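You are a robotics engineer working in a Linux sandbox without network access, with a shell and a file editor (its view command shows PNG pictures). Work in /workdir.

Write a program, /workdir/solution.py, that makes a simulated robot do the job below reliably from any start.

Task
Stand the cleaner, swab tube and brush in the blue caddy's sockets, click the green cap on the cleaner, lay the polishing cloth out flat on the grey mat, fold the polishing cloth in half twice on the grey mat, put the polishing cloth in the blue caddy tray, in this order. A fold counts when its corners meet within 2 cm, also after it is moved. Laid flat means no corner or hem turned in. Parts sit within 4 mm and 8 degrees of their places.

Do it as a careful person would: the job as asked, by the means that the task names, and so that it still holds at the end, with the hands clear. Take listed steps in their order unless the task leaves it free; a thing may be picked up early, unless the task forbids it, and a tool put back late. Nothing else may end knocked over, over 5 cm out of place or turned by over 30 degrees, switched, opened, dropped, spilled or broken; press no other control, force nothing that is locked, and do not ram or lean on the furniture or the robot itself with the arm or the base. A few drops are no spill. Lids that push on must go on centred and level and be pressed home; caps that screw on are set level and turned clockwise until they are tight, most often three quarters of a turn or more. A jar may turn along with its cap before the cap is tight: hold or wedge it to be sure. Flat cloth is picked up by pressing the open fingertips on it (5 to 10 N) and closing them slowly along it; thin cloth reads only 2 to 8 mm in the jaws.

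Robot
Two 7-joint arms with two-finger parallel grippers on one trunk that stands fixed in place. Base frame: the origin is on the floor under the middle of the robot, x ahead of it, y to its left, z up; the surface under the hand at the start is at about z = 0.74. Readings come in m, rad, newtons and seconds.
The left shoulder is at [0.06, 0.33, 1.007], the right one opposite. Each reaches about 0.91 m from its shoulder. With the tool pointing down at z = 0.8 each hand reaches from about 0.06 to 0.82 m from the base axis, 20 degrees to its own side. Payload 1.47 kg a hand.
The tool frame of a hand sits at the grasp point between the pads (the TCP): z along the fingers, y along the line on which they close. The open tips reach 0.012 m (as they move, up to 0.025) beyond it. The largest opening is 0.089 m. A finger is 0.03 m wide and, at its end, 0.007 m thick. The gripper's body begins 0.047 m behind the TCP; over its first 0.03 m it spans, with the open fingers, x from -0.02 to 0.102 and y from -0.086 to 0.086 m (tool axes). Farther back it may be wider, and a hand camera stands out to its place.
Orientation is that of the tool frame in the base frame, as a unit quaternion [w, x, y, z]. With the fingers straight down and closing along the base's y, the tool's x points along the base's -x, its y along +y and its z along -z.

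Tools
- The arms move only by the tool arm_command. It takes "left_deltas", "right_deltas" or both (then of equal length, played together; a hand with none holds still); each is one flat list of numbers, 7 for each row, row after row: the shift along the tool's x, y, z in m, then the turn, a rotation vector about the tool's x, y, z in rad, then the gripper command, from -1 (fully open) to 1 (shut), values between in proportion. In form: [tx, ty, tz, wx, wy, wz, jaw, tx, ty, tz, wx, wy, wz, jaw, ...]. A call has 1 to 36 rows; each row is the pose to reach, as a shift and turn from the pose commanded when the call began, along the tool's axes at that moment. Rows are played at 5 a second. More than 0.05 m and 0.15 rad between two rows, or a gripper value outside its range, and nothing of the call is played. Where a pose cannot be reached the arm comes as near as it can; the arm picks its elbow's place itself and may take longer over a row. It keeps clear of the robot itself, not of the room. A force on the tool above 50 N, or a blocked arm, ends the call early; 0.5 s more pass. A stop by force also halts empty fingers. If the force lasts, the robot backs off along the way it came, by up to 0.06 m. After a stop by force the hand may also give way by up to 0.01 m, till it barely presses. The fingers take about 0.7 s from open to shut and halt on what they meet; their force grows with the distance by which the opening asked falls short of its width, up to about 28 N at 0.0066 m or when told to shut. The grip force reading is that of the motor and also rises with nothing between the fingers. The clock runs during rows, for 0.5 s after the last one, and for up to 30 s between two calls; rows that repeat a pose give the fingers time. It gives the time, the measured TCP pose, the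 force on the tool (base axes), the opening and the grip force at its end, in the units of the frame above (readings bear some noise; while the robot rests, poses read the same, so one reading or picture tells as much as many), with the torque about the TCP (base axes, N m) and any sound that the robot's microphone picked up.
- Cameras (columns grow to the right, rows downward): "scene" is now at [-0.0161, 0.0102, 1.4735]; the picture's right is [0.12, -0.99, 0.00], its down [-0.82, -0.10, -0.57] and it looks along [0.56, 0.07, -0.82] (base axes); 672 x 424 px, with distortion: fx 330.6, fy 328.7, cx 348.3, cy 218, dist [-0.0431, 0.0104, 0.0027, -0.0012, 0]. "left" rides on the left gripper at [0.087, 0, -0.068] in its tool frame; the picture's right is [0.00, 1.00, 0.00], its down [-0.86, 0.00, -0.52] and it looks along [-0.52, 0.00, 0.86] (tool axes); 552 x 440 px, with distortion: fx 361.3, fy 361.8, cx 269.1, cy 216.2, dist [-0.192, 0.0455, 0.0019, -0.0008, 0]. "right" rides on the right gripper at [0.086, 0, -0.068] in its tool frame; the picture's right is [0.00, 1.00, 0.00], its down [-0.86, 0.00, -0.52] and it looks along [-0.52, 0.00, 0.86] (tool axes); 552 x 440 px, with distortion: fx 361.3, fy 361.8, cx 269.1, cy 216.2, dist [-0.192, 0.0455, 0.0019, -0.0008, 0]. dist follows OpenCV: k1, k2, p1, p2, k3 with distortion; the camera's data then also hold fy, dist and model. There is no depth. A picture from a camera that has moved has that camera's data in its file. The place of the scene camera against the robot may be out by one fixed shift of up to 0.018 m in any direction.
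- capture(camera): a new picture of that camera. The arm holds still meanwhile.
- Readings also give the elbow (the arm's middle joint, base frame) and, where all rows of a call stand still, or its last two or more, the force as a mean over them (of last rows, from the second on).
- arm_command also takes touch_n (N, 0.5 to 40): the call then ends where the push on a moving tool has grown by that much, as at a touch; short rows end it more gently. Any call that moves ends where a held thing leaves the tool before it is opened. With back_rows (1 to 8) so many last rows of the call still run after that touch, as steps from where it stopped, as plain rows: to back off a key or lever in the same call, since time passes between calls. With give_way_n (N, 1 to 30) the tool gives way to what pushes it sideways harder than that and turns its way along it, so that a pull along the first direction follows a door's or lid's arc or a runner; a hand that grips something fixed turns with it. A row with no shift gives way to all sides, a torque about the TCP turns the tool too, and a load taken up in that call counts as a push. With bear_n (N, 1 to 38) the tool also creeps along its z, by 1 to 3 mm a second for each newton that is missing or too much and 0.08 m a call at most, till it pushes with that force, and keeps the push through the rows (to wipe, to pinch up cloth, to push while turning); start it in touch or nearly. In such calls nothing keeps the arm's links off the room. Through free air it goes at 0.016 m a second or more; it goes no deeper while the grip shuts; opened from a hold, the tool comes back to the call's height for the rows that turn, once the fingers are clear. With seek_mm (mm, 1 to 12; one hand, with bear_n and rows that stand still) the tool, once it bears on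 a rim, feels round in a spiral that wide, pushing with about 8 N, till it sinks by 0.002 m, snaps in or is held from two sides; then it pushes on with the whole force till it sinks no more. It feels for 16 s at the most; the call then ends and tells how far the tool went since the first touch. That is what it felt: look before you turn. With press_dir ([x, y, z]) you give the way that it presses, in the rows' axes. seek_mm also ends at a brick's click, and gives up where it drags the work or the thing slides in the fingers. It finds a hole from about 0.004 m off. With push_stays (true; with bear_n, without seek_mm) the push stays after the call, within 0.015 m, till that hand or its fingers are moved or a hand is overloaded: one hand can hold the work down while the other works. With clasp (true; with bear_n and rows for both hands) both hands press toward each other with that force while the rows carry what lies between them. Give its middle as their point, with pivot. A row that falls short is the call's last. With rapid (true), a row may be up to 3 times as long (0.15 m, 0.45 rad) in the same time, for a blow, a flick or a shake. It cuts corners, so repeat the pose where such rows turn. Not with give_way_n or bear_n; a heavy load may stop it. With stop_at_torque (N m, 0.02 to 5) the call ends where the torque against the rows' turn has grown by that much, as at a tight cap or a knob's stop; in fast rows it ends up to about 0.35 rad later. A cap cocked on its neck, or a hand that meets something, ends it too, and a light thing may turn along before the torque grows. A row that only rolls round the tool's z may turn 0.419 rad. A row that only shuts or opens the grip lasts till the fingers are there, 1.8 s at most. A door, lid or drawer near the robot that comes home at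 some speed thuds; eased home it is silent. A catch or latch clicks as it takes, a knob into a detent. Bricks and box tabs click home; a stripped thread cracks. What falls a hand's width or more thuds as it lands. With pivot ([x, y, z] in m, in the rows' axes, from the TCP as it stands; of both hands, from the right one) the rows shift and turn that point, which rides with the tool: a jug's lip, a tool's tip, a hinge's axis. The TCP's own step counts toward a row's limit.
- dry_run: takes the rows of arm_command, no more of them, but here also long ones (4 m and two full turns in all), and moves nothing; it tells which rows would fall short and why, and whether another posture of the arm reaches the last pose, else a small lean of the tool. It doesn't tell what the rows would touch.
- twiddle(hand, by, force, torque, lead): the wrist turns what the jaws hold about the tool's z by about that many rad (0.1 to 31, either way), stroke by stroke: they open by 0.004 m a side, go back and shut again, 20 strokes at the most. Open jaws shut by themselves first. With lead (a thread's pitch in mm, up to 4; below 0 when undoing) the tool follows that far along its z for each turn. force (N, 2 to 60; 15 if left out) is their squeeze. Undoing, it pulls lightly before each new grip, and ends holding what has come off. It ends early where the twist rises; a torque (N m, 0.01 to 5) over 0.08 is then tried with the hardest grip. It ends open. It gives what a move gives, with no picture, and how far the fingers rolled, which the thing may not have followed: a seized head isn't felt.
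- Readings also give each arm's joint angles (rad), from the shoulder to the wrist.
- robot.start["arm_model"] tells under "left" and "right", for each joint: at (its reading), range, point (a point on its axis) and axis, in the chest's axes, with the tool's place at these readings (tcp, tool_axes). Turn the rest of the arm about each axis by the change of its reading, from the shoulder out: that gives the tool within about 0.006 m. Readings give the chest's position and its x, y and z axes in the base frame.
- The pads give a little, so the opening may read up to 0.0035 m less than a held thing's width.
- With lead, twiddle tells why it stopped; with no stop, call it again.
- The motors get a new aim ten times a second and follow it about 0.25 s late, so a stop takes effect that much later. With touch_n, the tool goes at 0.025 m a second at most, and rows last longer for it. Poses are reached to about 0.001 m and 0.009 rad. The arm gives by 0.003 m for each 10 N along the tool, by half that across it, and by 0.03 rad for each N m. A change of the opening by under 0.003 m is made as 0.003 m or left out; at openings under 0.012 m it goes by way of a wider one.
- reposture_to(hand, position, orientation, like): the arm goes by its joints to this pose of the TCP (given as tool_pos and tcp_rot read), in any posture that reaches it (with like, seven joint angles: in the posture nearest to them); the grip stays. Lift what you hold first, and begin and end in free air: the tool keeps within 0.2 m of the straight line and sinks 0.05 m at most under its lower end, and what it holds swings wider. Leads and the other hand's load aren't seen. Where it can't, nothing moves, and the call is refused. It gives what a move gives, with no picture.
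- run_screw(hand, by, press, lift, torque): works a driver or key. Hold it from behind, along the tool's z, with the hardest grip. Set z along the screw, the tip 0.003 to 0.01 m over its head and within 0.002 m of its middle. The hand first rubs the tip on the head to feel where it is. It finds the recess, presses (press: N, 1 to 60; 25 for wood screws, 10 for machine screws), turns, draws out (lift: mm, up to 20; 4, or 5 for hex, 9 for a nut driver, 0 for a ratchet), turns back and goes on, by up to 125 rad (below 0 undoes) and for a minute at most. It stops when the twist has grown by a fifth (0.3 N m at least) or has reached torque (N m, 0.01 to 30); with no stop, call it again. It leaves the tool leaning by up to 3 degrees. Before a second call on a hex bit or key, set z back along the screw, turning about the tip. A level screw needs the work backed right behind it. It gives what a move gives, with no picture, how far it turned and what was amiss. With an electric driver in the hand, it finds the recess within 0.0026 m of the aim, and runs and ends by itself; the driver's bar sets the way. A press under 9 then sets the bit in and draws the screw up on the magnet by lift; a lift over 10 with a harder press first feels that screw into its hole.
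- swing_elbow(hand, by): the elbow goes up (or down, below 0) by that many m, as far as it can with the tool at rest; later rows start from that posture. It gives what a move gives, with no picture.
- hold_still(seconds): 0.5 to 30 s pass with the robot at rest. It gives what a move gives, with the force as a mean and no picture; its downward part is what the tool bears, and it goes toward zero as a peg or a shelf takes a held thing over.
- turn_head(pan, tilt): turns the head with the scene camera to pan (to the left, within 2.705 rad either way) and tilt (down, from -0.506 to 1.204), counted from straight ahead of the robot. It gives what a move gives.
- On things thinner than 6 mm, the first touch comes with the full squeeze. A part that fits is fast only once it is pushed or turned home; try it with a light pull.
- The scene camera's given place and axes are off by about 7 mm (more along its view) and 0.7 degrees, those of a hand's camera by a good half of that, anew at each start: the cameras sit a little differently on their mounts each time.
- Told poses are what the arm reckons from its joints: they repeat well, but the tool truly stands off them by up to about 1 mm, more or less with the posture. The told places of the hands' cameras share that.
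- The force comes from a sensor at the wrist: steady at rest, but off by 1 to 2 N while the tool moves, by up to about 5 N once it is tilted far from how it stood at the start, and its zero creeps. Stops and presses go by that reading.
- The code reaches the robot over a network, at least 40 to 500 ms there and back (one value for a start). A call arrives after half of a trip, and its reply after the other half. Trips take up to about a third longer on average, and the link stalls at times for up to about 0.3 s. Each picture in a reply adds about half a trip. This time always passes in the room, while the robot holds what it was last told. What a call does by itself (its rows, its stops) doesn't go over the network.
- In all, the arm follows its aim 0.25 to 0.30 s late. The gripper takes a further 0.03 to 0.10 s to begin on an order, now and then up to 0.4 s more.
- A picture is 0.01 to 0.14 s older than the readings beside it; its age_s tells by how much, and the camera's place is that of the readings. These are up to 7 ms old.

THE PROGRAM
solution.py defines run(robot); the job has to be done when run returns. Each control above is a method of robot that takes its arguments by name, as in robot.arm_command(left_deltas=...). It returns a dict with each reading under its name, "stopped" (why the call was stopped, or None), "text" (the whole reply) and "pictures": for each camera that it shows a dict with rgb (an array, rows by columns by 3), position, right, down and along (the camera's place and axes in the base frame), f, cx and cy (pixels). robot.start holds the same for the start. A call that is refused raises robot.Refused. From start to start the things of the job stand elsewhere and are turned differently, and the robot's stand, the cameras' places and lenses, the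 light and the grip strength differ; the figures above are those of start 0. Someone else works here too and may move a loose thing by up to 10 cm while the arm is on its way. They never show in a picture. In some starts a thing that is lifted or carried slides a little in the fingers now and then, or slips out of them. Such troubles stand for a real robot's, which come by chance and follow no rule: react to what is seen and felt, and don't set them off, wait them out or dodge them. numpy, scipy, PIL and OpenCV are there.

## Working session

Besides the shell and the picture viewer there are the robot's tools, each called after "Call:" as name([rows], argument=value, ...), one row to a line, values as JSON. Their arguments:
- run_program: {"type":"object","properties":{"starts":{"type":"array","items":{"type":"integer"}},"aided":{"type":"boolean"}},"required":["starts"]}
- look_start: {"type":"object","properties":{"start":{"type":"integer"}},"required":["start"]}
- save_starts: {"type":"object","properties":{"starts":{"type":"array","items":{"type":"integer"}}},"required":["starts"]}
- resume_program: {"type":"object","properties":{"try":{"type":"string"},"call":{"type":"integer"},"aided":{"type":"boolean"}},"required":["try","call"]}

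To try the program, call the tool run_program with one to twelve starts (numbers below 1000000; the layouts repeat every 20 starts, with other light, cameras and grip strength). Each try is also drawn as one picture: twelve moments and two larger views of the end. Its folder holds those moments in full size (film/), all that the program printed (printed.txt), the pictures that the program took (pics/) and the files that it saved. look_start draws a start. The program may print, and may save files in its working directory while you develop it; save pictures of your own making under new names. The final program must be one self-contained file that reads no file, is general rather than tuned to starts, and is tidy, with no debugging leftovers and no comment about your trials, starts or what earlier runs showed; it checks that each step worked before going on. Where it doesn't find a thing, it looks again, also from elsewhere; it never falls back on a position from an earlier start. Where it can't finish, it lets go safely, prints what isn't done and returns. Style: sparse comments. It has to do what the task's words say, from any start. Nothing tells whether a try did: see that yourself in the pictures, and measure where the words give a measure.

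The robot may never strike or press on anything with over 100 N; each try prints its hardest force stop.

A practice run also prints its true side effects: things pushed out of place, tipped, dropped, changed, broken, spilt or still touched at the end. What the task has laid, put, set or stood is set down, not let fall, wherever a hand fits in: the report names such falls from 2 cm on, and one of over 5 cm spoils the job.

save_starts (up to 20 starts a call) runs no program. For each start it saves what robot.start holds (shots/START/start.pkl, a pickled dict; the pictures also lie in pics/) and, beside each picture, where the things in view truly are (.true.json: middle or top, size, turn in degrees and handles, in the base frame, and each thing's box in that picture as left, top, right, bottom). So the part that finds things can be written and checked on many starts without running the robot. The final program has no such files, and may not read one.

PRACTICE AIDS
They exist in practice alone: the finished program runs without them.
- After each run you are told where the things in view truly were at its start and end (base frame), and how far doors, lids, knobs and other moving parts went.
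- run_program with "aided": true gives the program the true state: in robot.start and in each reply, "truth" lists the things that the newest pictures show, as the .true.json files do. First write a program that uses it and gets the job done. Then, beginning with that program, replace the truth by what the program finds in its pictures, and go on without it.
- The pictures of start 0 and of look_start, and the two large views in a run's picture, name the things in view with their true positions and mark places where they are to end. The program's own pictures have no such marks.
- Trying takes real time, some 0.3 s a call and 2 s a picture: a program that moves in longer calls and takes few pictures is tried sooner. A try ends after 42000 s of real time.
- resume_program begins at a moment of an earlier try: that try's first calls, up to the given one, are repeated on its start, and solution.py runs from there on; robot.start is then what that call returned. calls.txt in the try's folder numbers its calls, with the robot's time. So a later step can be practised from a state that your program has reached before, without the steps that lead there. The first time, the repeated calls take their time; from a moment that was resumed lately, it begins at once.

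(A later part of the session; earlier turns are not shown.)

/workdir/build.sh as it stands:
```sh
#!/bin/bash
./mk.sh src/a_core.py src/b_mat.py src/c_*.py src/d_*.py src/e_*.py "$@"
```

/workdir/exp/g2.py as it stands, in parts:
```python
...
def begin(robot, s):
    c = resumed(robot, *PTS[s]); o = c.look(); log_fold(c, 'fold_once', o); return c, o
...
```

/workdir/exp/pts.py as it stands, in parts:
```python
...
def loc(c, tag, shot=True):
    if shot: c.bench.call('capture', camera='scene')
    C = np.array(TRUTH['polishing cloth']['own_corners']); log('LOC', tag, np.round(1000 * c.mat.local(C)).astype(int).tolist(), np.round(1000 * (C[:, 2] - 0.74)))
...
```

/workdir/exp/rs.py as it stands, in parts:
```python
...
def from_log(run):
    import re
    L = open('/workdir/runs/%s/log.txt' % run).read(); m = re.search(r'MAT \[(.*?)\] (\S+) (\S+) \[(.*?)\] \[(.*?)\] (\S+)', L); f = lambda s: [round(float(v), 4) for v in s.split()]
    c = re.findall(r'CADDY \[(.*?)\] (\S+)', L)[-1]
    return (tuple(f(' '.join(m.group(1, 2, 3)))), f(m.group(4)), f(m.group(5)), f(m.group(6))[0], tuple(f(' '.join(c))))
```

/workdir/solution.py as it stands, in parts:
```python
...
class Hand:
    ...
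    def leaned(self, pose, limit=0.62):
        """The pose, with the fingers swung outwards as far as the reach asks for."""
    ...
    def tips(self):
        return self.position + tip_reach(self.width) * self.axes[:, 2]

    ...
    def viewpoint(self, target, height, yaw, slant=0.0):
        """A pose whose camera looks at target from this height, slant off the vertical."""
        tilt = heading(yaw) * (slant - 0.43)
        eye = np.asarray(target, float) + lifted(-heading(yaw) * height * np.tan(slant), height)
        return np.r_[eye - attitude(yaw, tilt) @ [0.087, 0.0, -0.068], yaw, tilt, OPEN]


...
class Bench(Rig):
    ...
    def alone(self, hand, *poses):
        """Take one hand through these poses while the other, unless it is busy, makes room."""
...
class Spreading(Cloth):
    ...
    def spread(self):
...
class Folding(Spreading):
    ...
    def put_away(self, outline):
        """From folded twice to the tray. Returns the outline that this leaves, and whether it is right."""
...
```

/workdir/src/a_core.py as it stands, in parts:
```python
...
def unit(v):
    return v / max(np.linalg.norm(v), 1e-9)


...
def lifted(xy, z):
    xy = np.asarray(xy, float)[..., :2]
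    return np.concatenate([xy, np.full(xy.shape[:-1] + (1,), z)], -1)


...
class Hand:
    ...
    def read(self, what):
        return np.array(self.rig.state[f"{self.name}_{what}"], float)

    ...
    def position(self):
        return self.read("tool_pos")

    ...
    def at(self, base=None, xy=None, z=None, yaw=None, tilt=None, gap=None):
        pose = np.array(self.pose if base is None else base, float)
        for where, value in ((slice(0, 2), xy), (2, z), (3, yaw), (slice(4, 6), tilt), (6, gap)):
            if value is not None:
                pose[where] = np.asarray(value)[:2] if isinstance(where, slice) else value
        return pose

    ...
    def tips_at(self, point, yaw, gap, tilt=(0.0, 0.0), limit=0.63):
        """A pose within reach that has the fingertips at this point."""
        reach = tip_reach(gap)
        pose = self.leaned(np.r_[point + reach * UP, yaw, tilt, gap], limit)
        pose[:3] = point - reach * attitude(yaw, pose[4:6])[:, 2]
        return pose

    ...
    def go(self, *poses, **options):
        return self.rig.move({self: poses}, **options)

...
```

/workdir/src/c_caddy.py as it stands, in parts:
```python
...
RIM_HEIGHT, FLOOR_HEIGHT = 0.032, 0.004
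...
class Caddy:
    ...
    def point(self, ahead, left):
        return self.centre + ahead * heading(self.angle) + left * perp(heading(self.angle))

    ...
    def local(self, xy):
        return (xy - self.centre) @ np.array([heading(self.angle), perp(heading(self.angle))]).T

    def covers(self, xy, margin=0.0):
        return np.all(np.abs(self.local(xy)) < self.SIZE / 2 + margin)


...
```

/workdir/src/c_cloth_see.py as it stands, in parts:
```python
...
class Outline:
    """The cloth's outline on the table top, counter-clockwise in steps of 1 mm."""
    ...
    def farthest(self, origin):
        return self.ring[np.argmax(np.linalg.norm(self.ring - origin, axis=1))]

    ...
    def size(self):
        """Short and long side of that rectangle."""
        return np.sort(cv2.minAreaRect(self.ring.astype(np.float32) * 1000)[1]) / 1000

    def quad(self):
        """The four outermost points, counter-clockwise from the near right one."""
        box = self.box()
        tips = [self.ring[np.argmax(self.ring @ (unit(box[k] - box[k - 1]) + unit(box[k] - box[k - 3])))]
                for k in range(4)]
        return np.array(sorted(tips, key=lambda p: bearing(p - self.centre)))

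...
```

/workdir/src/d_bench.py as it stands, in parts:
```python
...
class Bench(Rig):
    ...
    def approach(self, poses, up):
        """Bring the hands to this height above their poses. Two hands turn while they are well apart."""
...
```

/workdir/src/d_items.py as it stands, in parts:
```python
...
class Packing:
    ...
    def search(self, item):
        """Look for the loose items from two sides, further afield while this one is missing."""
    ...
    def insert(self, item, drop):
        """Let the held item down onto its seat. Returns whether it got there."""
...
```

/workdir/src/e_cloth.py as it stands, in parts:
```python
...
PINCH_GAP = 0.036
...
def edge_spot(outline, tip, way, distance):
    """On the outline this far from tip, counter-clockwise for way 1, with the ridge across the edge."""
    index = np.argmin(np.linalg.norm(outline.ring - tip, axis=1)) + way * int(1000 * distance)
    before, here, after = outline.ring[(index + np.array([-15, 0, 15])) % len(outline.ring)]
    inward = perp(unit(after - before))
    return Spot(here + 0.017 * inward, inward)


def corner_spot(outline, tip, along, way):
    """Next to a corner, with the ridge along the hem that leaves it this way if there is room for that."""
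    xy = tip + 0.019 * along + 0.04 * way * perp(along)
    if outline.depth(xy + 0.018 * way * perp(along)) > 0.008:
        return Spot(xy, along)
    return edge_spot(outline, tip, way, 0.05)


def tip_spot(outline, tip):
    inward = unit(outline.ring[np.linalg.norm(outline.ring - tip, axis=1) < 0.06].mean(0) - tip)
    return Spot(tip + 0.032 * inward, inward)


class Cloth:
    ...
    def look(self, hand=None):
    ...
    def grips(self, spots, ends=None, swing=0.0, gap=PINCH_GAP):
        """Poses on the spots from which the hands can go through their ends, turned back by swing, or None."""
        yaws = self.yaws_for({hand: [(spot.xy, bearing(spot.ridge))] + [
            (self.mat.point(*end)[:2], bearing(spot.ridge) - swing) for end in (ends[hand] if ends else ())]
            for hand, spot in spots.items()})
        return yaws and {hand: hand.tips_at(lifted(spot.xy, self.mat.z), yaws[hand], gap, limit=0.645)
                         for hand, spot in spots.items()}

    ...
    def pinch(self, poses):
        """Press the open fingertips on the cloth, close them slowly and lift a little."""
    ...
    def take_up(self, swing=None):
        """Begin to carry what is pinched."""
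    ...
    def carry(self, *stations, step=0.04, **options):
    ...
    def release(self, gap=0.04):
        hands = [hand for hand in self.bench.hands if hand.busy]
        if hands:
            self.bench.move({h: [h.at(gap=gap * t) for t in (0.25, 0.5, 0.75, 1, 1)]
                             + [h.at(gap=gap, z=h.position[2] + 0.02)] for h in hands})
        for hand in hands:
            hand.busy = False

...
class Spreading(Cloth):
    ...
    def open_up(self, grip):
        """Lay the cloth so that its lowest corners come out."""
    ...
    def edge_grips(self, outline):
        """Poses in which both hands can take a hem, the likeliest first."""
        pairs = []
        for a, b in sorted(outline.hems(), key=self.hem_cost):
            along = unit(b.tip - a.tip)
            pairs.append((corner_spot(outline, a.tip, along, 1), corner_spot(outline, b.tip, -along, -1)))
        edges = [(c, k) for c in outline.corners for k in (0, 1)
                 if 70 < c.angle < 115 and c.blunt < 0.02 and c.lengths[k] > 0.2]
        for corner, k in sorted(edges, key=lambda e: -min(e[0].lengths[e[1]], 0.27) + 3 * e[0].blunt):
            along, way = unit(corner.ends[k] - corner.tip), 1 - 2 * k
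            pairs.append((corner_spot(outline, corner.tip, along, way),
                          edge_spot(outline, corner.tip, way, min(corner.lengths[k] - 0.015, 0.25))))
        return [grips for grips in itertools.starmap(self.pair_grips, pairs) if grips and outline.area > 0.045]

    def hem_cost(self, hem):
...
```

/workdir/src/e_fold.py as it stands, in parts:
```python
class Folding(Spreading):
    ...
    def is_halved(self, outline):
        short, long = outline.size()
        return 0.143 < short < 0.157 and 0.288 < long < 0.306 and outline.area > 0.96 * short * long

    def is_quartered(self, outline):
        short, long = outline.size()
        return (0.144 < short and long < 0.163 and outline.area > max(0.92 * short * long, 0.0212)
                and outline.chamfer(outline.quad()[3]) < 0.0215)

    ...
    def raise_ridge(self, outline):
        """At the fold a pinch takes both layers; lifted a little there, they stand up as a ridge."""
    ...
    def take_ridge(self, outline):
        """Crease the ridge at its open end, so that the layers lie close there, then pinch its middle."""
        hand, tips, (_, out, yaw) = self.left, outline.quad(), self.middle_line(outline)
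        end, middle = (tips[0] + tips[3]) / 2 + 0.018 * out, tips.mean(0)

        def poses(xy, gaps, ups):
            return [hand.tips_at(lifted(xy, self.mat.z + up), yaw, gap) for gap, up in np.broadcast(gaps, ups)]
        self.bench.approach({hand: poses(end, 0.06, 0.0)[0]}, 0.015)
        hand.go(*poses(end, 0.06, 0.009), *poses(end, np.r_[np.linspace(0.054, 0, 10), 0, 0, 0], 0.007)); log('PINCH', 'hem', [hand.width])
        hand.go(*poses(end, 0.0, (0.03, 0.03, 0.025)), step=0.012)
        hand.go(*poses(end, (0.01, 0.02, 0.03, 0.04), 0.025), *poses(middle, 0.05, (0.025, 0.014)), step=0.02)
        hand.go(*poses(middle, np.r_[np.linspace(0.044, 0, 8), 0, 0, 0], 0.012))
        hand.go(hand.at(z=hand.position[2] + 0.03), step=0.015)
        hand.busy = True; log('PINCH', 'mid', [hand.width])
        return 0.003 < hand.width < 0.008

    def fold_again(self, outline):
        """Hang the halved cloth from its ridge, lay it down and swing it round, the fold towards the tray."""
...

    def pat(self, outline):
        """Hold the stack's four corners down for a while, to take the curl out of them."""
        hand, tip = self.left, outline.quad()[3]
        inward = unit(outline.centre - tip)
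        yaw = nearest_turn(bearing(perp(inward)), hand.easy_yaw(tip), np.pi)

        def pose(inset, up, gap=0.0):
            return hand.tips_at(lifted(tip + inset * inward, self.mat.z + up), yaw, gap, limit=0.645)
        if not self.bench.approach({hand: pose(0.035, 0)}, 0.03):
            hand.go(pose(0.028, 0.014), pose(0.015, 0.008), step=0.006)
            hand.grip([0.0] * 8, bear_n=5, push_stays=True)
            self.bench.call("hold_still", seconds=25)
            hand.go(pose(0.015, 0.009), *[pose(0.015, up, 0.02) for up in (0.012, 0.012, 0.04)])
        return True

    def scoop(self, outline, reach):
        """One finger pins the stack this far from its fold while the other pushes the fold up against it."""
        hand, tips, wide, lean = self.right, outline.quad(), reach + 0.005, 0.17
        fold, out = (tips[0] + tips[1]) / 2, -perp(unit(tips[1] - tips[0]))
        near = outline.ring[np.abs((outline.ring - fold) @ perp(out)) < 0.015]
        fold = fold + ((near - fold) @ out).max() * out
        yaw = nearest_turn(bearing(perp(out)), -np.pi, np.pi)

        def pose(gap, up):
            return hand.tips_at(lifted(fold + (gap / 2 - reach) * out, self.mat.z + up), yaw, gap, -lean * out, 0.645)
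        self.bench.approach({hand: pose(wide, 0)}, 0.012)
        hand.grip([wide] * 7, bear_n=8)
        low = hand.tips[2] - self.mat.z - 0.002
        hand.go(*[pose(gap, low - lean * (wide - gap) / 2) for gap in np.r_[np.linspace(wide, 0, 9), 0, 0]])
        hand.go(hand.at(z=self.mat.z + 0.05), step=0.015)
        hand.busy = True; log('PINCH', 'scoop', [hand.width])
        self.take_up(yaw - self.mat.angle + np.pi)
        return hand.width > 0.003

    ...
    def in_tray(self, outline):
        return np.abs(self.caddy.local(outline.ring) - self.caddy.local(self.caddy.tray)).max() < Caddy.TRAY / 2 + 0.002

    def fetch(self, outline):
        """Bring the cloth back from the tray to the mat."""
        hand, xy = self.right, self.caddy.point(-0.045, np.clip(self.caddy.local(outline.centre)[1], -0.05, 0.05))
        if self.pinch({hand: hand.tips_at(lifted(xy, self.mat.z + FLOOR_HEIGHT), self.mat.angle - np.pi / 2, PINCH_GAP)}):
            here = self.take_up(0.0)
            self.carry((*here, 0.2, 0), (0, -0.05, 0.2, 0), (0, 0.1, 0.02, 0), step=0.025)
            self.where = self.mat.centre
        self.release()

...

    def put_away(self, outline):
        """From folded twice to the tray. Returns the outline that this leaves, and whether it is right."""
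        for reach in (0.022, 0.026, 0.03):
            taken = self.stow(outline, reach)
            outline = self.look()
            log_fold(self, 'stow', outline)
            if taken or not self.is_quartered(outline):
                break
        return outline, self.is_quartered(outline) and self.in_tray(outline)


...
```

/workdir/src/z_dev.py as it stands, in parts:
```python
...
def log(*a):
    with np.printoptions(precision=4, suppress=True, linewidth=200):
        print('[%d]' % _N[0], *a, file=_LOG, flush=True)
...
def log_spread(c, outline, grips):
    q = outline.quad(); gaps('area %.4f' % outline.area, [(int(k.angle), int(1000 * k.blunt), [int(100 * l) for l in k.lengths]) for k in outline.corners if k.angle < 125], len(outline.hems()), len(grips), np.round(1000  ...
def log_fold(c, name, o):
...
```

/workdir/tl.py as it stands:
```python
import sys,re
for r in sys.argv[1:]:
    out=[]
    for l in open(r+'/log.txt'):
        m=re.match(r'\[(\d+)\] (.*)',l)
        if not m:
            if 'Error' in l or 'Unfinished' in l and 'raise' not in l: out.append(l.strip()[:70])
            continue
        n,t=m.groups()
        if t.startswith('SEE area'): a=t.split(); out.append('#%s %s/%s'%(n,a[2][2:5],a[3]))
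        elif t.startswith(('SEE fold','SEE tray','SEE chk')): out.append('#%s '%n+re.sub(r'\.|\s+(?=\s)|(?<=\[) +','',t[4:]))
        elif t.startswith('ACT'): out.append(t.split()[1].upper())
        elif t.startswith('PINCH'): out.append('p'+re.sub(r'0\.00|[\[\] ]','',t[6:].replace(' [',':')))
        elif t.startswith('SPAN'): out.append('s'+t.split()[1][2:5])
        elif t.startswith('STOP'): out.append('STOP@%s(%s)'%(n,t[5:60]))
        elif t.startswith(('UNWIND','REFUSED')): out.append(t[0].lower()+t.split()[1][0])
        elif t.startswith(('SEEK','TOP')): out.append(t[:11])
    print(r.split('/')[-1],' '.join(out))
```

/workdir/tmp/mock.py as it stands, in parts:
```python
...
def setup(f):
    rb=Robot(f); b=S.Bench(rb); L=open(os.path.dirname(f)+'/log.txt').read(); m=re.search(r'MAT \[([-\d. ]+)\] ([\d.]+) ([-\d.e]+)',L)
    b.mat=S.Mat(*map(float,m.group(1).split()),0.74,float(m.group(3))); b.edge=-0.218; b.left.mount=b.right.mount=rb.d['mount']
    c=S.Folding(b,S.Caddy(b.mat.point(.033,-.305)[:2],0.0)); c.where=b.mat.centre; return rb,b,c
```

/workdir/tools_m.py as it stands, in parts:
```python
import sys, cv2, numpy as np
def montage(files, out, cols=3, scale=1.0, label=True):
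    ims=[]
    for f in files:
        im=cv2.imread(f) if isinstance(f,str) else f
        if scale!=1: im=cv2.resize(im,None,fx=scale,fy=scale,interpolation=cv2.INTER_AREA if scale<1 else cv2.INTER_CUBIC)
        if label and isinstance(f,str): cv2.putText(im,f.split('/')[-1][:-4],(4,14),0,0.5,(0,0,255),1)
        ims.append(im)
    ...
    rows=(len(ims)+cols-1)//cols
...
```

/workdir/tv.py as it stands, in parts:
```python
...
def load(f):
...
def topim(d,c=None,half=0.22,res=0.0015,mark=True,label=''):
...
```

View /workdir/tmp/m.png

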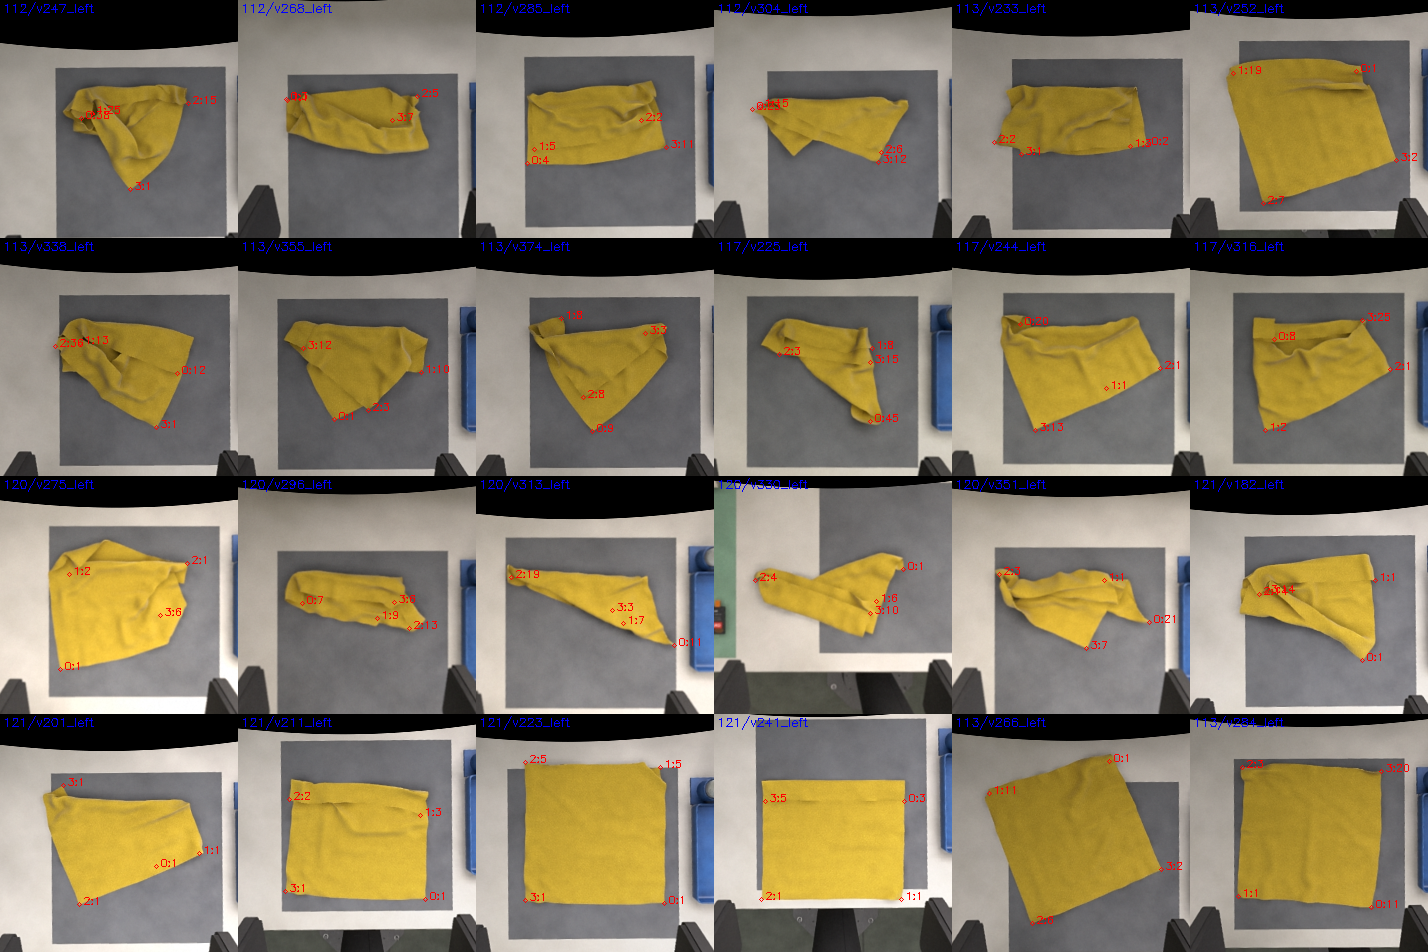

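```bash
cd /workdir; cat src/d_items.py; cat tmp/cham.py | head -20
```

```text
# ---------------------------------------------------------------- the items

CAP_SEAT = 0.078
CARRY = 0.125


class Packing:
    """Stands the items in the caddy with the right hand, and caps the cleaner."""

    ORDER = (CLEANER, SWABS, BRUSH, CAP)

    def __init__(self, bench):
        self.bench, self.hand, self.mat = bench, bench.right, bench.mat
        self.floor = self.mat.z + FLOOR_HEIGHT
        self.caddy = Caddy(self.mat.point(0.0, -0.3)[:2], self.mat.angle)
        self.loose = {}

    def find_caddy(self):
        for shift, turn in (((0, 0), 0), ((0, 0), 0.7), ((0, 0.15), 0), ((-0.1, 0), -0.7), ((0, 0.3), 0)):
            aim = self.caddy.centre + shift
            caddy = find_caddy(self.bench.picture(self.hand, aim, 0.42, turn - np.pi, 0.1), aim, self.mat.z)
            if caddy:
                self.caddy = caddy; log('CADDY', caddy.centre, caddy.angle, TRUTH.get('cleaning caddy', {}).get('centre'))
                return caddy
        raise Unfinished("the blue caddy is not in sight")

    def search(self, item):
        """Look for the loose items from two sides, further afield while this one is missing."""
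        for ahead, left, turn in ((-0.18, 0.02, 0), (-0.18, 0.02, 0.5), (-0.15, 0.25, 0), (-0.05, 0, 0), (0, 0.3, 0)):
            aim = self.caddy.point(ahead, left)
            views = [self.bench.picture(self.hand, aim, 0.33, turn + side - np.pi, 0.55) for side in (-0.45, 0.45)]
            places = [(score, foot, each) for each in self.ORDER[self.ORDER.index(item):]
                      for score, foot in rate_places(views, each, aim, self.mat.z, 0.25)]
            self.loose = {}
            for _, foot, each in sorted(places, key=lambda place: -place[0]):
                taken = [*self.loose.values(), *map(self.caddy.socket, self.ORDER)]
                if each not in self.loose and np.linalg.norm(taken - foot, axis=1).min() > 0.02:
                    self.loose[each] = foot
            if item in self.loose:
                return
        raise Unfinished(f"the {item.name} is not seen standing on the table")

    def placing(self, item):
        """Yaw at the socket, with the fingers clear of the neighbours, and the lean that the reach asks for."""
        yaw = self.caddy.angle - (np.pi if item.socket == CLEANER.socket else 1.5 * np.pi)
        pose = np.r_[self.caddy.socket(item), self.mat.z + (0.16 if item is CAP else 0.12), yaw, 0, 0, 0]
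        for lean in np.arange(0, 0.41, 0.05):
            if self.hand.stretch(self.hand.at(pose, tilt=-lean * heading(yaw))) < 0.635:
                return yaw, lean
        return yaw, 0.0

    def picking_yaw(self, item, liked):
        """The yaw at which the fingers and the camera's view keep clear of what stands near."""
        others = [xy for each, xy in self.loose.items() if each is not item]
        if item is CAP:
            others += [self.caddy.point(-0.115, left) for left in np.linspace(-0.09, 0.09, 13)]
        others = np.reshape(others + [(9, 9)], (-1, 2)) - self.loose[item]

        def room(yaw):
            ahead, aside = others @ heading(yaw), np.abs(others @ perp(heading(yaw)))
            fingers = np.hypot(np.maximum(np.abs(ahead) - 0.015, 0), np.maximum(aside - 0.05, 0)).min()
            sight = np.hypot(np.maximum(np.abs(ahead + 0.06) - 0.05, 0), aside).min()
            return min(fingers, 0.032) + 0.1 * min(fingers, 0.05) + 0.3 * min(sight, 0.035) - 0.0005 * abs(yaw - liked)
        return max(self.hand.easy_yaw(self.loose[item]) + np.linspace(-2.2, 2.2, 45), key=room)

    def holds(self, item):
        return -0.004 < self.hand.width - item.width < 0.002

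    def rise(self):
        self.hand.go(self.hand.at(z=max(self.hand.position[2], self.mat.z + 0.17)))

    def let_go(self, item):
        self.hand.grip([max(item.width + 0.012, self.hand.gap)] * 3)
        self.rise()

    def pick(self, item, wary):
        """One try at taking the item from where it was last seen. Returns how far its foot is under the TCP."""
        hand, (liked, lean) = self.hand, self.placing(item)
        yaw = self.picking_yaw(item, liked)
        pose = hand.at(xy=self.loose[item], yaw=yaw, tilt=-lean * heading(yaw), gap=item.width + 0.025,
                       z=self.mat.z + max(item.height, 0.04) + 0.05)
        self.rise()
        self.bench.alone(hand, hand.at(pose, z=self.mat.z + 0.17), pose)
        foot = find_item(hand.look(), item, pose, self.mat.z, 0.012)
        if foot is None:
            return None
        self.loose[item] = foot
        hand.go(hand.at(pose, xy=foot))
        if hand.go(hand.at(pose, xy=foot, z=self.mat.z + item.grip), step=0.005, touch_n=3):
            return None
        if wary and find_item(hand.look(), item, foot, self.mat.z, 0.004, (0, 0.078)) is None:
            return None
        hand.grip(item.width + np.array([0.014, 0.007, 0.002, -0.004, -0.02, -0.02]))
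        drop = hand.position[2] - self.mat.z
        for up, step in ((0.015, 0.008), (CARRY, 0.04)):
            if self.holds(item):
                hand.go(hand.at(z=self.mat.z + drop + up), step=step)
        return drop if self.holds(item) else None

    def aim(self, item, drop):
        """Look at the held item's foot and at its place. Returns the pose over the place, and the foot's offset."""
        hand, (yaw, lean) = self.hand, self.placing(item)
        socket, ahead = self.caddy.socket(item), heading(self.caddy.angle)
        pose = hand.at(xy=socket, z=self.mat.z + drop + (0.15 if item is CAP else 0.11), yaw=yaw, tilt=-lean * heading(yaw))
        for back, search in ((0.0, 0.012), (0.02, 0.012), (0.04, 0.022)):
            look = hand.at(pose, xy=socket - back * ahead)
            while hand.stretch(look) > 0.635:
                look[:2] -= 0.005 * ahead
            if np.linalg.norm(hand.position[:2] - socket) > 0.08:
                hand.go(hand.at(look, xy=socket - 0.08 * ahead, z=max(look[2], hand.position[2])))
            hand.go(look)
            if not self.holds(item):
                break
            view = hand.look()
            if item is CAP:
                place = find_item(view, CLEANER, socket, self.floor, search, (0.03, 1))
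            else:
                place = fit_ring(view, socket, self.mat.z + RIM_HEIGHT - 0.0015, item.socket[1], search)
            log('AIM', place, socket, hand.position)
            if place is not None:
                self.caddy = Caddy(self.caddy.centre + place - socket, self.caddy.angle)
                foot = find_item(view, item, hand.position, hand.position[2] - drop, 0.009, (0, 0.03))
                return hand.at(pose, xy=place), np.zeros(2) if foot is None else foot - hand.position[:2]
        return None, None

    def push(self, force, **options):
        down = (-UP @ self.hand.axes).tolist()
        return self.hand.grip([0.0] * 12, bear_n=force, press_dir=down, **options)["text"]

    def insert(self, item, drop):
        """Let the held item down onto its seat. Returns whether it got there."""
        hand = self.hand
        rim = self.floor + CLEANER.height if item is CAP else self.mat.z + RIM_HEIGHT
        seat = self.floor + (CAP_SEAT if item is CAP else 0)
        for attempt in range(4):
            pose, offset = self.aim(item, drop)
            if pose is None:
                return False
            # An item that has slid down in the fingers seems to sit off centre; the first touch tells.
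            if attempt % 2 or np.linalg.norm(offset) < 0.002:
                pose[:2] -= offset
            over = hand.at(pose, z=rim + drop + 0.016)
            hand.go(hand.at(over, z=max(hand.position[2] - 0.02, over[2])), over)
            hand.go(hand.at(pose, z=seat + drop - 0.004), step=0.004, touch_n=4)
            height = hand.position[2] - drop; log('SEAT', height - seat, offset)
            if height > (rim + seat) / 2 and self.holds(item):
                drop += max(height - rim, 0)
                self.push(10, seek_mm=4); log('SEEK', hand.position[2] - drop - seat, hand.position[:2] - pose[:2])
            if hand.position[2] - drop < (rim + seat) / 2:
                return True
            hand.go(hand.at(z=rim + drop + 0.02))
        return False

    def put_back(self, item, drop):
        hand = self.hand
        if self.holds(item):
            high = hand.at(z=max(hand.position[2], self.mat.z + drop + CARRY))
            place = hand.at(high, xy=self.loose[item], yaw=self.picking_yaw(item, high[3]))
            place[4:6] = -np.linalg.norm(high[4:6]) * heading(place[3])
            hand.go(hand.at(high, xy=high[:2] - 0.01 * heading(self.caddy.angle)), place,
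                    hand.at(place, z=self.mat.z + drop + 0.025))
            hand.go(hand.at(place, z=self.mat.z + drop - 0.01), step=0.004, touch_n=3)

    def click_cap(self):
        """Press the held cap home. If it slides in the fingers instead, press on its top."""
        hand, top = self.hand, self.floor + CAP_SEAT + CAP.height
        clicked = "snap" in self.push(30)
        hand.go(hand.at(z=hand.position[2] + 0.003))
        self.let_go(CAP)
        for force in (34, 40, 40):
            if clicked:
                break
            xy = find_item(hand.look(), CLEANER, self.caddy.socket(CAP), self.floor, 0.006, (0.03, 0.07))
            pose = hand.tips_at(lifted(self.caddy.socket(CAP) if xy is None else xy, top), self.placing(CAP)[0], 0.0)
            hand.go(hand.at(pose, z=pose[2] + 0.03))
            hand.go(hand.at(pose, z=pose[2] - 0.004), step=0.002, touch_n=5)
            clicked = hand.tips[2] < top + 0.0025; log('TOP', hand.tips[2] - top)
            if not clicked:
                clicked = "snap" in hand.sink(0.02, touch_n=force)["text"]
            self.rise()
        return clicked

    def is_placed(self, item):
        socket = self.caddy.socket(item)
        height, span = (self.floor + CAP_SEAT, (0, 1)) if item is CAP else (self.floor, (0.03, 1))
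        for turn in (0, 0.6, -0.6):
            view = self.bench.picture(self.hand, socket, 0.3, self.caddy.angle + turn - np.pi, 0.4)
            if find_item(view, item, socket, height, 0.009, span) is not None:
                return True
        return False

    def place(self, item):
        for attempt in range(7):
            if attempt or item not in self.loose:
                self.find_caddy()
                self.search(item)
            drop = self.pick(item, attempt % 3 < 2)
            seated = drop is not None and self.insert(item, drop)
            if drop is not None and not seated:
                self.put_back(item, drop)
            if seated and item is CAP and not self.click_cap():
                break
            self.let_go(item)
            if drop is not None and self.is_placed(item):
                del self.loose[item]; log('PLACED', item.name)
                return
        raise Unfinished(f"the {item.name} would not go into its place")
import sys,re,glob
sys.path.insert(0,'/workdir')
from tv import *
ns={}
exec(open('/workdir/src/a_core.py').read()+open('/workdir/src/b_mat.py').read()+open('/workdir/src/c_cloth_see.py').read(),ns)
def est(o,k=3,ang=(18,72)):
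    t=o.quad(); b=o.box(); i=np.argmin(np.linalg.norm(b-t[k],axis=1)); u,v=unit(b[i]-b[i-1]),unit(b[i]-b[i-3])
    p=[o.ring[np.argmax(o.ring@(np.cos(a)*u+np.sin(a)*v))] for a in np.radians(ang)]
    return 1000*np.linalg.norm(p[0]-p[1])
rows=[]
for r in sys.argv[1:]:
    L=open(r+'/log.txt').read()
    for m in re.finditer(r'\[(\d+)\] (SEE|CLOSE) (fold2|tray)',L):
        fs=glob.glob(f'{r}/v{int(m.group(1)):03d}_*.pkl')
        if not fs: continue
        d=load(fs[0]); t=d['truth'].get('polishing cloth'); C=np.array(t['own_corners'])
        o=ns['Outline'](d['view'],np.array(t['centre'][:2]),0.743 if m.group(3)=='fold2' else 0.747)
        if m.group(2)=='SEE':
            D=np.linalg.norm(C[:,None]-C,axis=-1); D2=np.linalg.norm(C[:,None,:2]-C[:,:2],axis=-1)
            rows.append([D.max(),'%s %s G%d xy%d box %s'%(r.split('/')[-1],m.group(3),1000*D.max(),1000*D2.max(),np.round(1000*o.size()))])
```

```bash
cd /workdir; cat > tmp/hl.py <<'E'
import sys,re,glob
sys.path.insert(0,'/workdir')
from tv import *
exec(open('/workdir/src/b_mat.py').read()); exec(open('/workdir/src/c_cloth_see.py').read())
for r in sys.argv[1:]:
    L=open(r+'/log.txt').read()
    for m in re.finditer(r'\[(\d+)\] SEE area (\S+)',L):
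        a=float(m.group(2))
        if not 0.03<a<0.053: continue
        n=int(m.group(1)); d=load(glob.glob('%s/v%03d_*.pkl'%(r,n))[0]); C=np.array(d['truth']['polishing cloth']['own_corners'])
        o=Outline(d['view'],C.mean(0)[:2],0.741); s=o.size(); q=o.quad(); fill=o.area/s.prod()
        if fill<0.76: continue
        act=re.search(r'ACT (\w+)',L[m.end():]); nx=re.search(r'SEE area (\S+)',L[m.end():])
        D=np.linalg.norm(q[[3,0]][:,None]-C[:,:2],axis=-1)
        print(r[-12:],n,'%.3f'%a,np.round(1000*s),'%.2f'%fill,'near',round(1000*np.linalg.norm(q[3]-q[0])),[[(k,int(1000*x)) for k,x in enumerate(row) if x<0.04] for row in D],act and act.group(1),nx and nx.group(1))
E
python tmp/hl.py runs/022_* runs/023_* runs/028_* runs/034_*
```

```text
/022_start19 204 0.035 [147. 291.] 0.81 near 285 [[(0, 29), (3, 2)], [(2, 0)]] hemE 0.0347
/022_start19 254 0.045 [158. 309.] 0.92 near 289 [[(0, 2), (1, 18)], [(2, 39), (3, 1)]] None None
/023_start14 157 0.048 [229. 271.] 0.78 near 260 [[(3, 8)], [(2, 27)]] None None
/023_start18 48 0.041 [184. 287.] 0.78 near 283 [[(3, 3)], [(2, 0)]] open 0.0380
s/023_start2 108 0.031 [143. 280.] 0.78 near 271 [[], []] open 0.0242
s/023_start3 54 0.047 [242. 250.] 0.78 near 199 [[(2, 3)], []] open 0.0457
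s/023_start9 107 0.052 [233. 292.] 0.76 near 291 [[(1, 4)], [(0, 1)]] hem 0.0712
028_start101 178 0.046 [200. 288.] 0.81 near 262 [[(3, 1)], [(0, 4)]] open 0.0640
028_start107 180 0.043 [149. 305.] 0.95 near 302 [[(2, 1), (3, 12)], [(0, 4), (1, 11)]] open 0.0383
028_start107 197 0.038 [149. 282.] 0.91 near 259 [[(3, 6)], [(0, 2)]] open 0.0541
028_start107 268 0.046 [218. 271.] 0.79 near 258 [[], []] open 0.0391
028_start111 150 0.047 [176. 293.] 0.92 near 283 [[(3, 2)], [(2, 3)]] hem 0.0689
034_start112 152 0.046 [229. 260.] 0.78 near 248 [[(0, 1)], [(3, 24)]] hem 0.0613
034_start112 268 0.032 [139. 295.] 0.79 near 296 [[], []] open 0.0422
034_start112 285 0.042 [161. 293.] 0.90 near 290 [[(0, 0), (1, 33)], [(3, 0)]] open 0.0288
034_start113 216 0.032 [155. 219.] 0.96 near 210 [[(2, 1), (3, 2)], [(0, 1), (1, 2)]] open 0.0394
034_start113 233 0.039 [145. 318.] 0.86 near 315 [[(2, 2)], [(0, 2), (1, 33)]] open 0.0773
034_start120 157 0.043 [169. 310.] 0.82 near 285 [[(3, 1)], [(0, 2)]] open 0.0519
034_start120 176 0.052 [242. 252.] 0.85 near 248 [[(1, 36)], [(2, 1)]] hem 0.0568
034_start121 165 0.042 [148. 303.] 0.95 near 295 [[(2, 0), (3, 0)], [(0, 2), (1, 6)]] open 0.0406
034_start126 173 0.053 [242. 246.] 0.88 near 193 [[(2, 3)], []] hem 0.0522
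034_start126 179 0.052 [232. 257.] 0.87 near 188 [[(2, 4)], []] hem 0.0648
034_start127 129 0.050 [220. 297.] 0.76 near 294 [[(3, 8)], [(0, 2)]] hem 0.0710
```

```bash
cd /workdir; cp -r src tmp/src_034; cat > tmp/ed1.py <<'E'
import re
def sub(f, a, b):
    s = open(f).read(); assert s.count(a) == 1, (f, a, s.count(a)); open(f, 'w').write(s.replace(a, b))
def cut(f, a, b, new=''):
    s = open(f).read(); i = s.index(a); j = s.index(b, i); open(f, 'w').write(s[:i] + new + s[j:])
F = 'src/e_fold.py'; C = 'src/e_cloth.py'
cut(F, "        self.bench.approach({hand: poses(end, 0.06, 0.0)[0]}", "        hand.go(hand.at(z=hand.position[2] + 0.03), step=0.015)",
"""        self.bench.approach({hand: poses(end, 0.08, 0.0)[0]}, 0.015)
        hand.go(*poses(end, 0.08, 0.009), *poses(end, np.r_[np.linspace(0.072, 0, 12), 0, 0], 0.007)); log('PINCH', 'hem', [hand.width])
        hand.go(*poses(end, 0.0, (0.024, 0.024, 0.02)), step=0.012)
        # The fingers stay low and close on their way, or the ridge would fall over.
        hand.go(*poses(end, (0.012, 0.022, 0.03), (0.02, 0.017, 0.014)), *poses(middle, 0.03, 0.014), step=0.015)
        hand.go(*poses(middle, np.r_[np.linspace(0.024, 0, 5), 0, 0], 0.012))
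""")
cut(F, "    def pat(self", "    def scoop(self")
sub(F, "0.288 < long < 0.306", "0.288 < long < 0.3045")
cut(F, "    def fetch(self", "    def put_away", '''    def fetch(self, outline, inset):
        """Bring the cloth back from the tray to the mat, by the end of its first fold."""
        hand = self.right
        xy = self.caddy.point(*np.clip(self.caddy.local(outline.quad()[2]) - (inset, 0.035), (-0.08, -0.05), (0.025, 0.05)))
        if self.pinch({hand: hand.tips_at(lifted(xy, self.mat.z + FLOOR_HEIGHT), self.caddy.angle - np.pi, PINCH_GAP)}):
            here = self.take_up(0.0)
            self.carry((*here, 0.04, 0), (-0.05, here[1] + 0.04, 0.33, 0), (-0.05, -0.1, 0.33, 0), (-0.05, 0.07, 0.02, 0), step=0.03)
            self.where = self.mat.point(-0.05, -0.02)[:2]
        self.release()

    def unfold(self, outline):
        """Open the second fold of a spoilt stack, by hanging it from the ends of the first."""
        head = edge_spot(outline, outline.quad()[2], -1, 0.035) if outline.area < 0.03 else None
        for inset in (0.03, 0.045, 0.022, 0.06, 0.03):
            if self.caddy.covers(outline.centre):
                self.fetch(outline, inset)
                outline = self.look(); log_spread(self, outline, [])
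                head = tip_spot(outline, outline.farthest(self.caddy.centre))
        if head:
            self.open_up(self.grips({self.left: head}))

    def fold_twice(self, outline):
        """From flat to folded twice. Returns the outline that this leaves, and whether it is right."""
        for action, check in ((self.fold_once, self.is_halved), (self.raise_ridge, None),
                              (self.fold_again, self.is_quartered)):
            done = action(outline)
            outline = self.look()
            log_fold(self, action.__name__, outline)
            if not done or check and not check(outline):
                return outline, False
        return outline, True

''')
sub(C, """        return [grips for grips in itertools.starmap(self.pair_grips, pairs) if grips and outline.area > 0.045]
""", """        (short, long), (right, _, _, left) = outline.size(), outline.quad()
        if outline.area < 0.045:
            pairs = []
        # Of a doubled cloth the pinches take the top layer alone, and that opens it.
        if 0.135 < short < 0.205 and outline.area > 0.8 * short * long and np.linalg.norm(right - left) > 0.19:
            along = unit(right - left)
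            pairs.insert(0, (corner_spot(outline, left, along, 1), corner_spot(outline, right, -along, -1)))
        return [grips for grips in itertools.starmap(self.pair_grips, pairs) if grips]
""")
E
python tmp/ed1.py; sed -n 1,40p src/c_caddy.py; grep -n "pat" src/*.py | grep -v path
```

```text
# ---------------------------------------------------------------- seeing the caddy

RIM_HEIGHT, FLOOR_HEIGHT = 0.032, 0.004


def blueness(rgb):
    red, green, blue = np.moveaxis(np.asarray(rgb, np.float32), -1, 0)
    return (blue - red) / (blue + 8)


class Caddy:
    """A tray with a row of sockets along its far side."""

    SIZE, TRAY = np.array([0.256, 0.2]), 0.194

    def __init__(self, centre, angle):
        self.centre, self.angle = centre, angle
        self.tray = self.point(-0.028, 0.0)

    def point(self, ahead, left):
        return self.centre + ahead * heading(self.angle) + left * perp(heading(self.angle))

    def socket(self, item):
        return self.point(0.1, item.socket[0])

    def local(self, xy):
        return (xy - self.centre) @ np.array([heading(self.angle), perp(heading(self.angle))]).T

    def covers(self, xy, margin=0.0):
        return np.all(np.abs(self.local(xy)) < self.SIZE / 2 + margin)


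def find_caddy(view, guess, z):
    """The blue rectangle of the caddy's size near guess, or None."""
    cell, best = 0.002, (0.0, None)
    grid = plan_grid(guess, 0.34, cell, z + 0.014)
    blue = np.clip((view.sample(blueness(view.rgb), grid) - 0.15) / 0.12, 0, 1)
    spots = plan_grid((0, 0), 0.19, cell, 0)[..., :2]
src/a_core.py:9:from scipy.spatial.transform import Rotation
src/c_items_see.py:37:    def patches(self, eye, span):
src/c_items_see.py:90:        for colour, points in item.patches(view.origin - here.mean(0), span):
src/z_dev.py:48:    tag = {'fold_once': 'fold1', 'raise_ridge': 'fold-tent', 'fold_again': 'fold2', 'stow': 'tray', 'pat': 'fold2p'}[name]
```

```bash
cd /workdir; python - <<'E' >> exp/pts.py
exec(open('exp/rs.py').read())
print('PTS.update({%s})' % ', '.join('%d: %s' % (s, from_log('034_start%d' % s)) for s in (112,113,114,117,118)))
E
cat > exp/h1.py <<'E'
def stow_diag(c, o):
    taken = c.scoop(o, 0.022); loc(c, 'scooped')
    L = c.left; aim = lifted(c.right.tips[:2] + 0.05 * c.mat.left, c.mat.z); c.bench.alone(L, L.leaned(L.viewpoint(aim, 0.22, 1.5 * np.pi, 0.9))); L.look()
    ahead, left = c.mat.local(c.caddy.tray)
    c.carry((ahead, left + 0.16, 0.075, 0), step=0.025); loc(c, 'up'); L.look()
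    c.carry((ahead, left + 0.06, 0.075, 0), step=0.025); loc(c, 'over')
    c.carry((ahead, left, 0.045, 0), (ahead, left - 0.063, 0.014, 0), step=0.025); loc(c, 'in'); L.look()
    c.where = c.caddy.tray; c.release(0.034); loc(c, 'released'); o = c.look(); log_fold(c, 'stow', o); return o
@guarded
def run(robot):
    c, o = begin(robot, 118); o = stow_diag(c, o)
    log('ACT redo'); c.unfold(o)
    o, good = c.fold_twice(c.spread())
    if good: c.put_away(o)
E
./build.sh src/z_dev.py exp/pts.py exp/g2.py exp/h1.py; python -c "import ast;ast.parse(open('solution.py').read())"; cat tmp/m2.py | head -50; sed -n 183,190p runs/034_start118/calls.txt | cut -c1-120
```

```text
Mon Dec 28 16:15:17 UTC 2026
from mock import *
S._LOG=open('log.txt','w')
rb,b,c=setup('/workdir/runs/023_start16/v071_left.pkl'); rb.held=0.004; o=c.look(); print(c.is_halved(o), c.raise_ridge(o), c.fold_again(o), rb.mingap, rb.rows)
rb,b,c=setup('/workdir/runs/023_start16/v090_left.pkl'); rb.held=0.004; o=c.look(); print(c.pat(o), c.is_quartered(o), c.put_away(o)[1], c.in_tray(o)); c.unfold(o); c.fetch(o); print(rb.mingap, rb.rows)
rb,b,c=setup('/workdir/runs/023_start16/v059_left.pkl'); o=c.spread(); print(c.fold_twice(o)[1])
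183 527.6 s hold_still
184 529.3 s arm_command
185 532.6 s arm_command
186 532.9 s capture
187 538.9 s arm_command
188 539.2 s capture
189 542.7 s arm_command
190 544.8 s arm_command
```

```bash
cd /workdir/tmp; cat > m2.py <<'E'
from mock import *
S._LOG=open('log.txt','w')
rb,b,c=setup('/workdir/runs/023_start16/v071_left.pkl'); rb.held=0.004; o=c.look(); print(c.is_halved(o), c.raise_ridge(o), c.fold_again(o), len(c.edge_grips(o)), rb.mingap, rb.rows)
rb,b,c=setup('/workdir/runs/023_start16/v090_left.pkl'); rb.held=0.004; o=c.look(); print(c.is_quartered(o), c.put_away(o)[1], c.in_tray(o)); c.unfold(o); c.fetch(o, 0.03); print(rb.mingap, rb.rows)
rb,b,c=setup('/workdir/runs/023_start16/v059_left.pkl'); o=c.spread(); print(c.fold_twice(o)[1])
E
python m2.py
```

```text
True True True 1 0.35621013159001347 155
True False False
0.18599544747372365 349
False
```

Call:
resume_program(try="034_start118", call=186, aided=true)

```text
start 118: the program ran to its end; ended at 1009 s after 137 calls; force stops 0; side effects: none; picture: runs/035_start118/film.png
truly, at the start (base frame, m): screen cleaner middle [0.438, -0.236, 0.791], turned 112.0 degrees; swab tube middle [0.461, -0.131, 0.779], turned 27.0 degrees; dust brush middle [0.444, -0.293, 0.79], turned -79.0 degrees; cleaner cap middle [0.457, -0.349, 0.754], turned -131.0 degrees; polishing cloth middle [0.703, 0.346, 0.756], its own corners [[0.658, 0.314, 0.741], [0.714, 0.262, 0.747], [0.808, 0.425, 0.741], [0.655, 0.374, 0.741]], 27% lying open; grey mat top [0.62, 0.09, 0.74], turned -90.0 degrees; blue caddy tray top [0.625, -0.215, 0.744], turned -90.0 degrees; cleaning caddy middle [0.653, -0.215, 0.756], turned -90.0 degrees; bench supply middle [0.646, -0.48, 0.81], turned -90.0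 degrees; dead battery middle [0.516, 0.488, 0.742], turned -90.0 degrees; red test lead middle [0.48, -0.516, 0.743]; black test lead middle [0.375, -0.516, 0.743]; smartphone cover middle [0.535, 0.57, 0.744], turned -90.0 degrees
truly, at the end (base frame, m): screen cleaner middle [0.75, -0.149, 0.795], turned 12.0 degrees; swab tube middle [0.751, -0.218, 0.783], turned 25.0 degrees; dust brush middle [0.752, -0.28, 0.794], turned 94.0 degrees; cleaner cap middle [0.75, -0.149, 0.837], turned -133.0 degrees; polishing cloth middle [0.616, -0.216, 0.748], its own corners [[0.548, -0.146, 0.747], [0.552, -0.141, 0.747], [0.551, -0.147, 0.752], [0.545, -0.148, 0.745]], 27% lying open; grey mat top [0.62, 0.09, 0.74], turned -90.0 degrees; blue caddy tray top [0.623, -0.217, 0.744], turned -89.0 degrees; dead battery middle [0.516, 0.488, 0.742], turned -90.0 degrees; smartphone cover middle [0.535, 0.57, 0.744], turned -90.0 degrees; cleaning caddy middle [0.651, -0.216, 0.756], turned -89.0 degrees; bench supply middle [0.646, -0.48, 0.81], turned -90.0 degrees; coil plate middle [0.655, 0.57, 0.743], turned -90.0 degrees
```

```bash
cd /workdir; R=runs/035_start118; python tl.py $R; grep LOC $R/log.txt; ls $R/*.pkl | tr '\n' ' ' | sed 's/runs.035_start118.//g'; python - <<'E'
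import sys,glob
sys.path.insert(0,'/workdir')
from tv import *
R='runs/035_start118'
fs=sorted(glob.glob(R+'/v*_left.pkl')+glob.glob(R+'/v*_right.pkl'))
ims=[]
for f in fs[1:4]:
    d=load(f); ims.append(cv2.resize(d['pic']['rgb'][:,:,::-1],(357,285)))
for f in fs[4:]:
    ims.append(cv2.resize(topim(load(f),None,0.22,0.00155,label=f[-14:-4]),(285,285)))
ims=[cv2.copyMakeBorder(i,0,0,0,357-i.shape[1],cv2.BORDER_CONSTANT) for i in ims]
montage(ims,'tmp/m.png',4)
E
```

```text
035_start118 #2 fold1 G6 151x156 a228 c12 pscoop:43 #21 tray G33 153x162 a233 c34 REDO p0:2 #28 022/0.27 p0:23 p0:26 s229 #45 039/0.46 OPEN p0:23 p0:26 s284 #62 051/0.59 HEM p0:23,23 s170 #72 059/0.68 HEM p0:23,92 s248 #82 069/0.79 WIPE #88 082/0.93 SMOOTH #97 083/0.95 p0:23,23 s249 #109 fold1 G9 150x300 a442 c6 p0:43 #116 fold-tent G9 168x261 a376 c6 phem:4 pmid:4 pend:4 #129 fold2 G17 150x156 a226 c19 pscoop:53 pin:56 #137 tray G10 151x152 a225 c12
[2] LOC fold1 [[-69, 20], [-66, 22], [-71, 13], [-73, 10]] [3. 5. 6. 1.]
[7] LOC scooped [[-73, 18], [-70, 19], [-85, -5], [-77, 7]] [3. 4. 4. 1.]
[11] LOC up [[-72, -55], [-68, -53], [-84, -76], [-74, -65]] [3. 5. 4. 1.]
[14] LOC over [[-71, -141], [-68, -140], [-85, -163], [-75, -152]] [3. 5. 4. 1.]
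[16] LOC in [[-72, -236], [-71, -236], [-89, -264], [-73, -240]] [7. 9. 7. 5.]
[19] LOC released [[-72, -236], [-71, -236], [-89, -263], [-73, -240]] [7. 9. 6. 5.]
[21] LOC tray [[-72, -236], [-71, -236], [-89, -263], [-73, -240]] [7. 9. 6. 5.]
[109] LOC fold1 [[-92, -128], [-88, 165], [-90, 162], [-98, -124]] [3. 1. 4. 9.]
[116] LOC fold-tent [[-73, -115], [-73, 148], [-74, 144], [-79, -112]] [3. 1. 4. 9.]
[129] LOC fold2 [[-61, 29], [-54, 34], [-60, 25], [-66, 22]] [2. 1. 8. 1.]
[137] LOC tray [[-72, -236], [-68, -231], [-69, -237], [-75, -238]] [ 7.  7. 12.  5.]
v002_left.pkl v007_scene.pkl v009_left.pkl v011_scene.pkl v012_left.pkl v014_scene.pkl v016_scene.pkl v017_left.pkl v019_scene.pkl v021_right.pkl v028_left.pkl v035_right.pkl v045_left.pkl v052_right.pkl v062_left.pkl v072_left.pkl v082_left.pkl v088_left.pkl v097_left.pkl v099_left.pkl v109_left.pkl v116_left.pkl v129_left.pkl v137_right.pkl 
```

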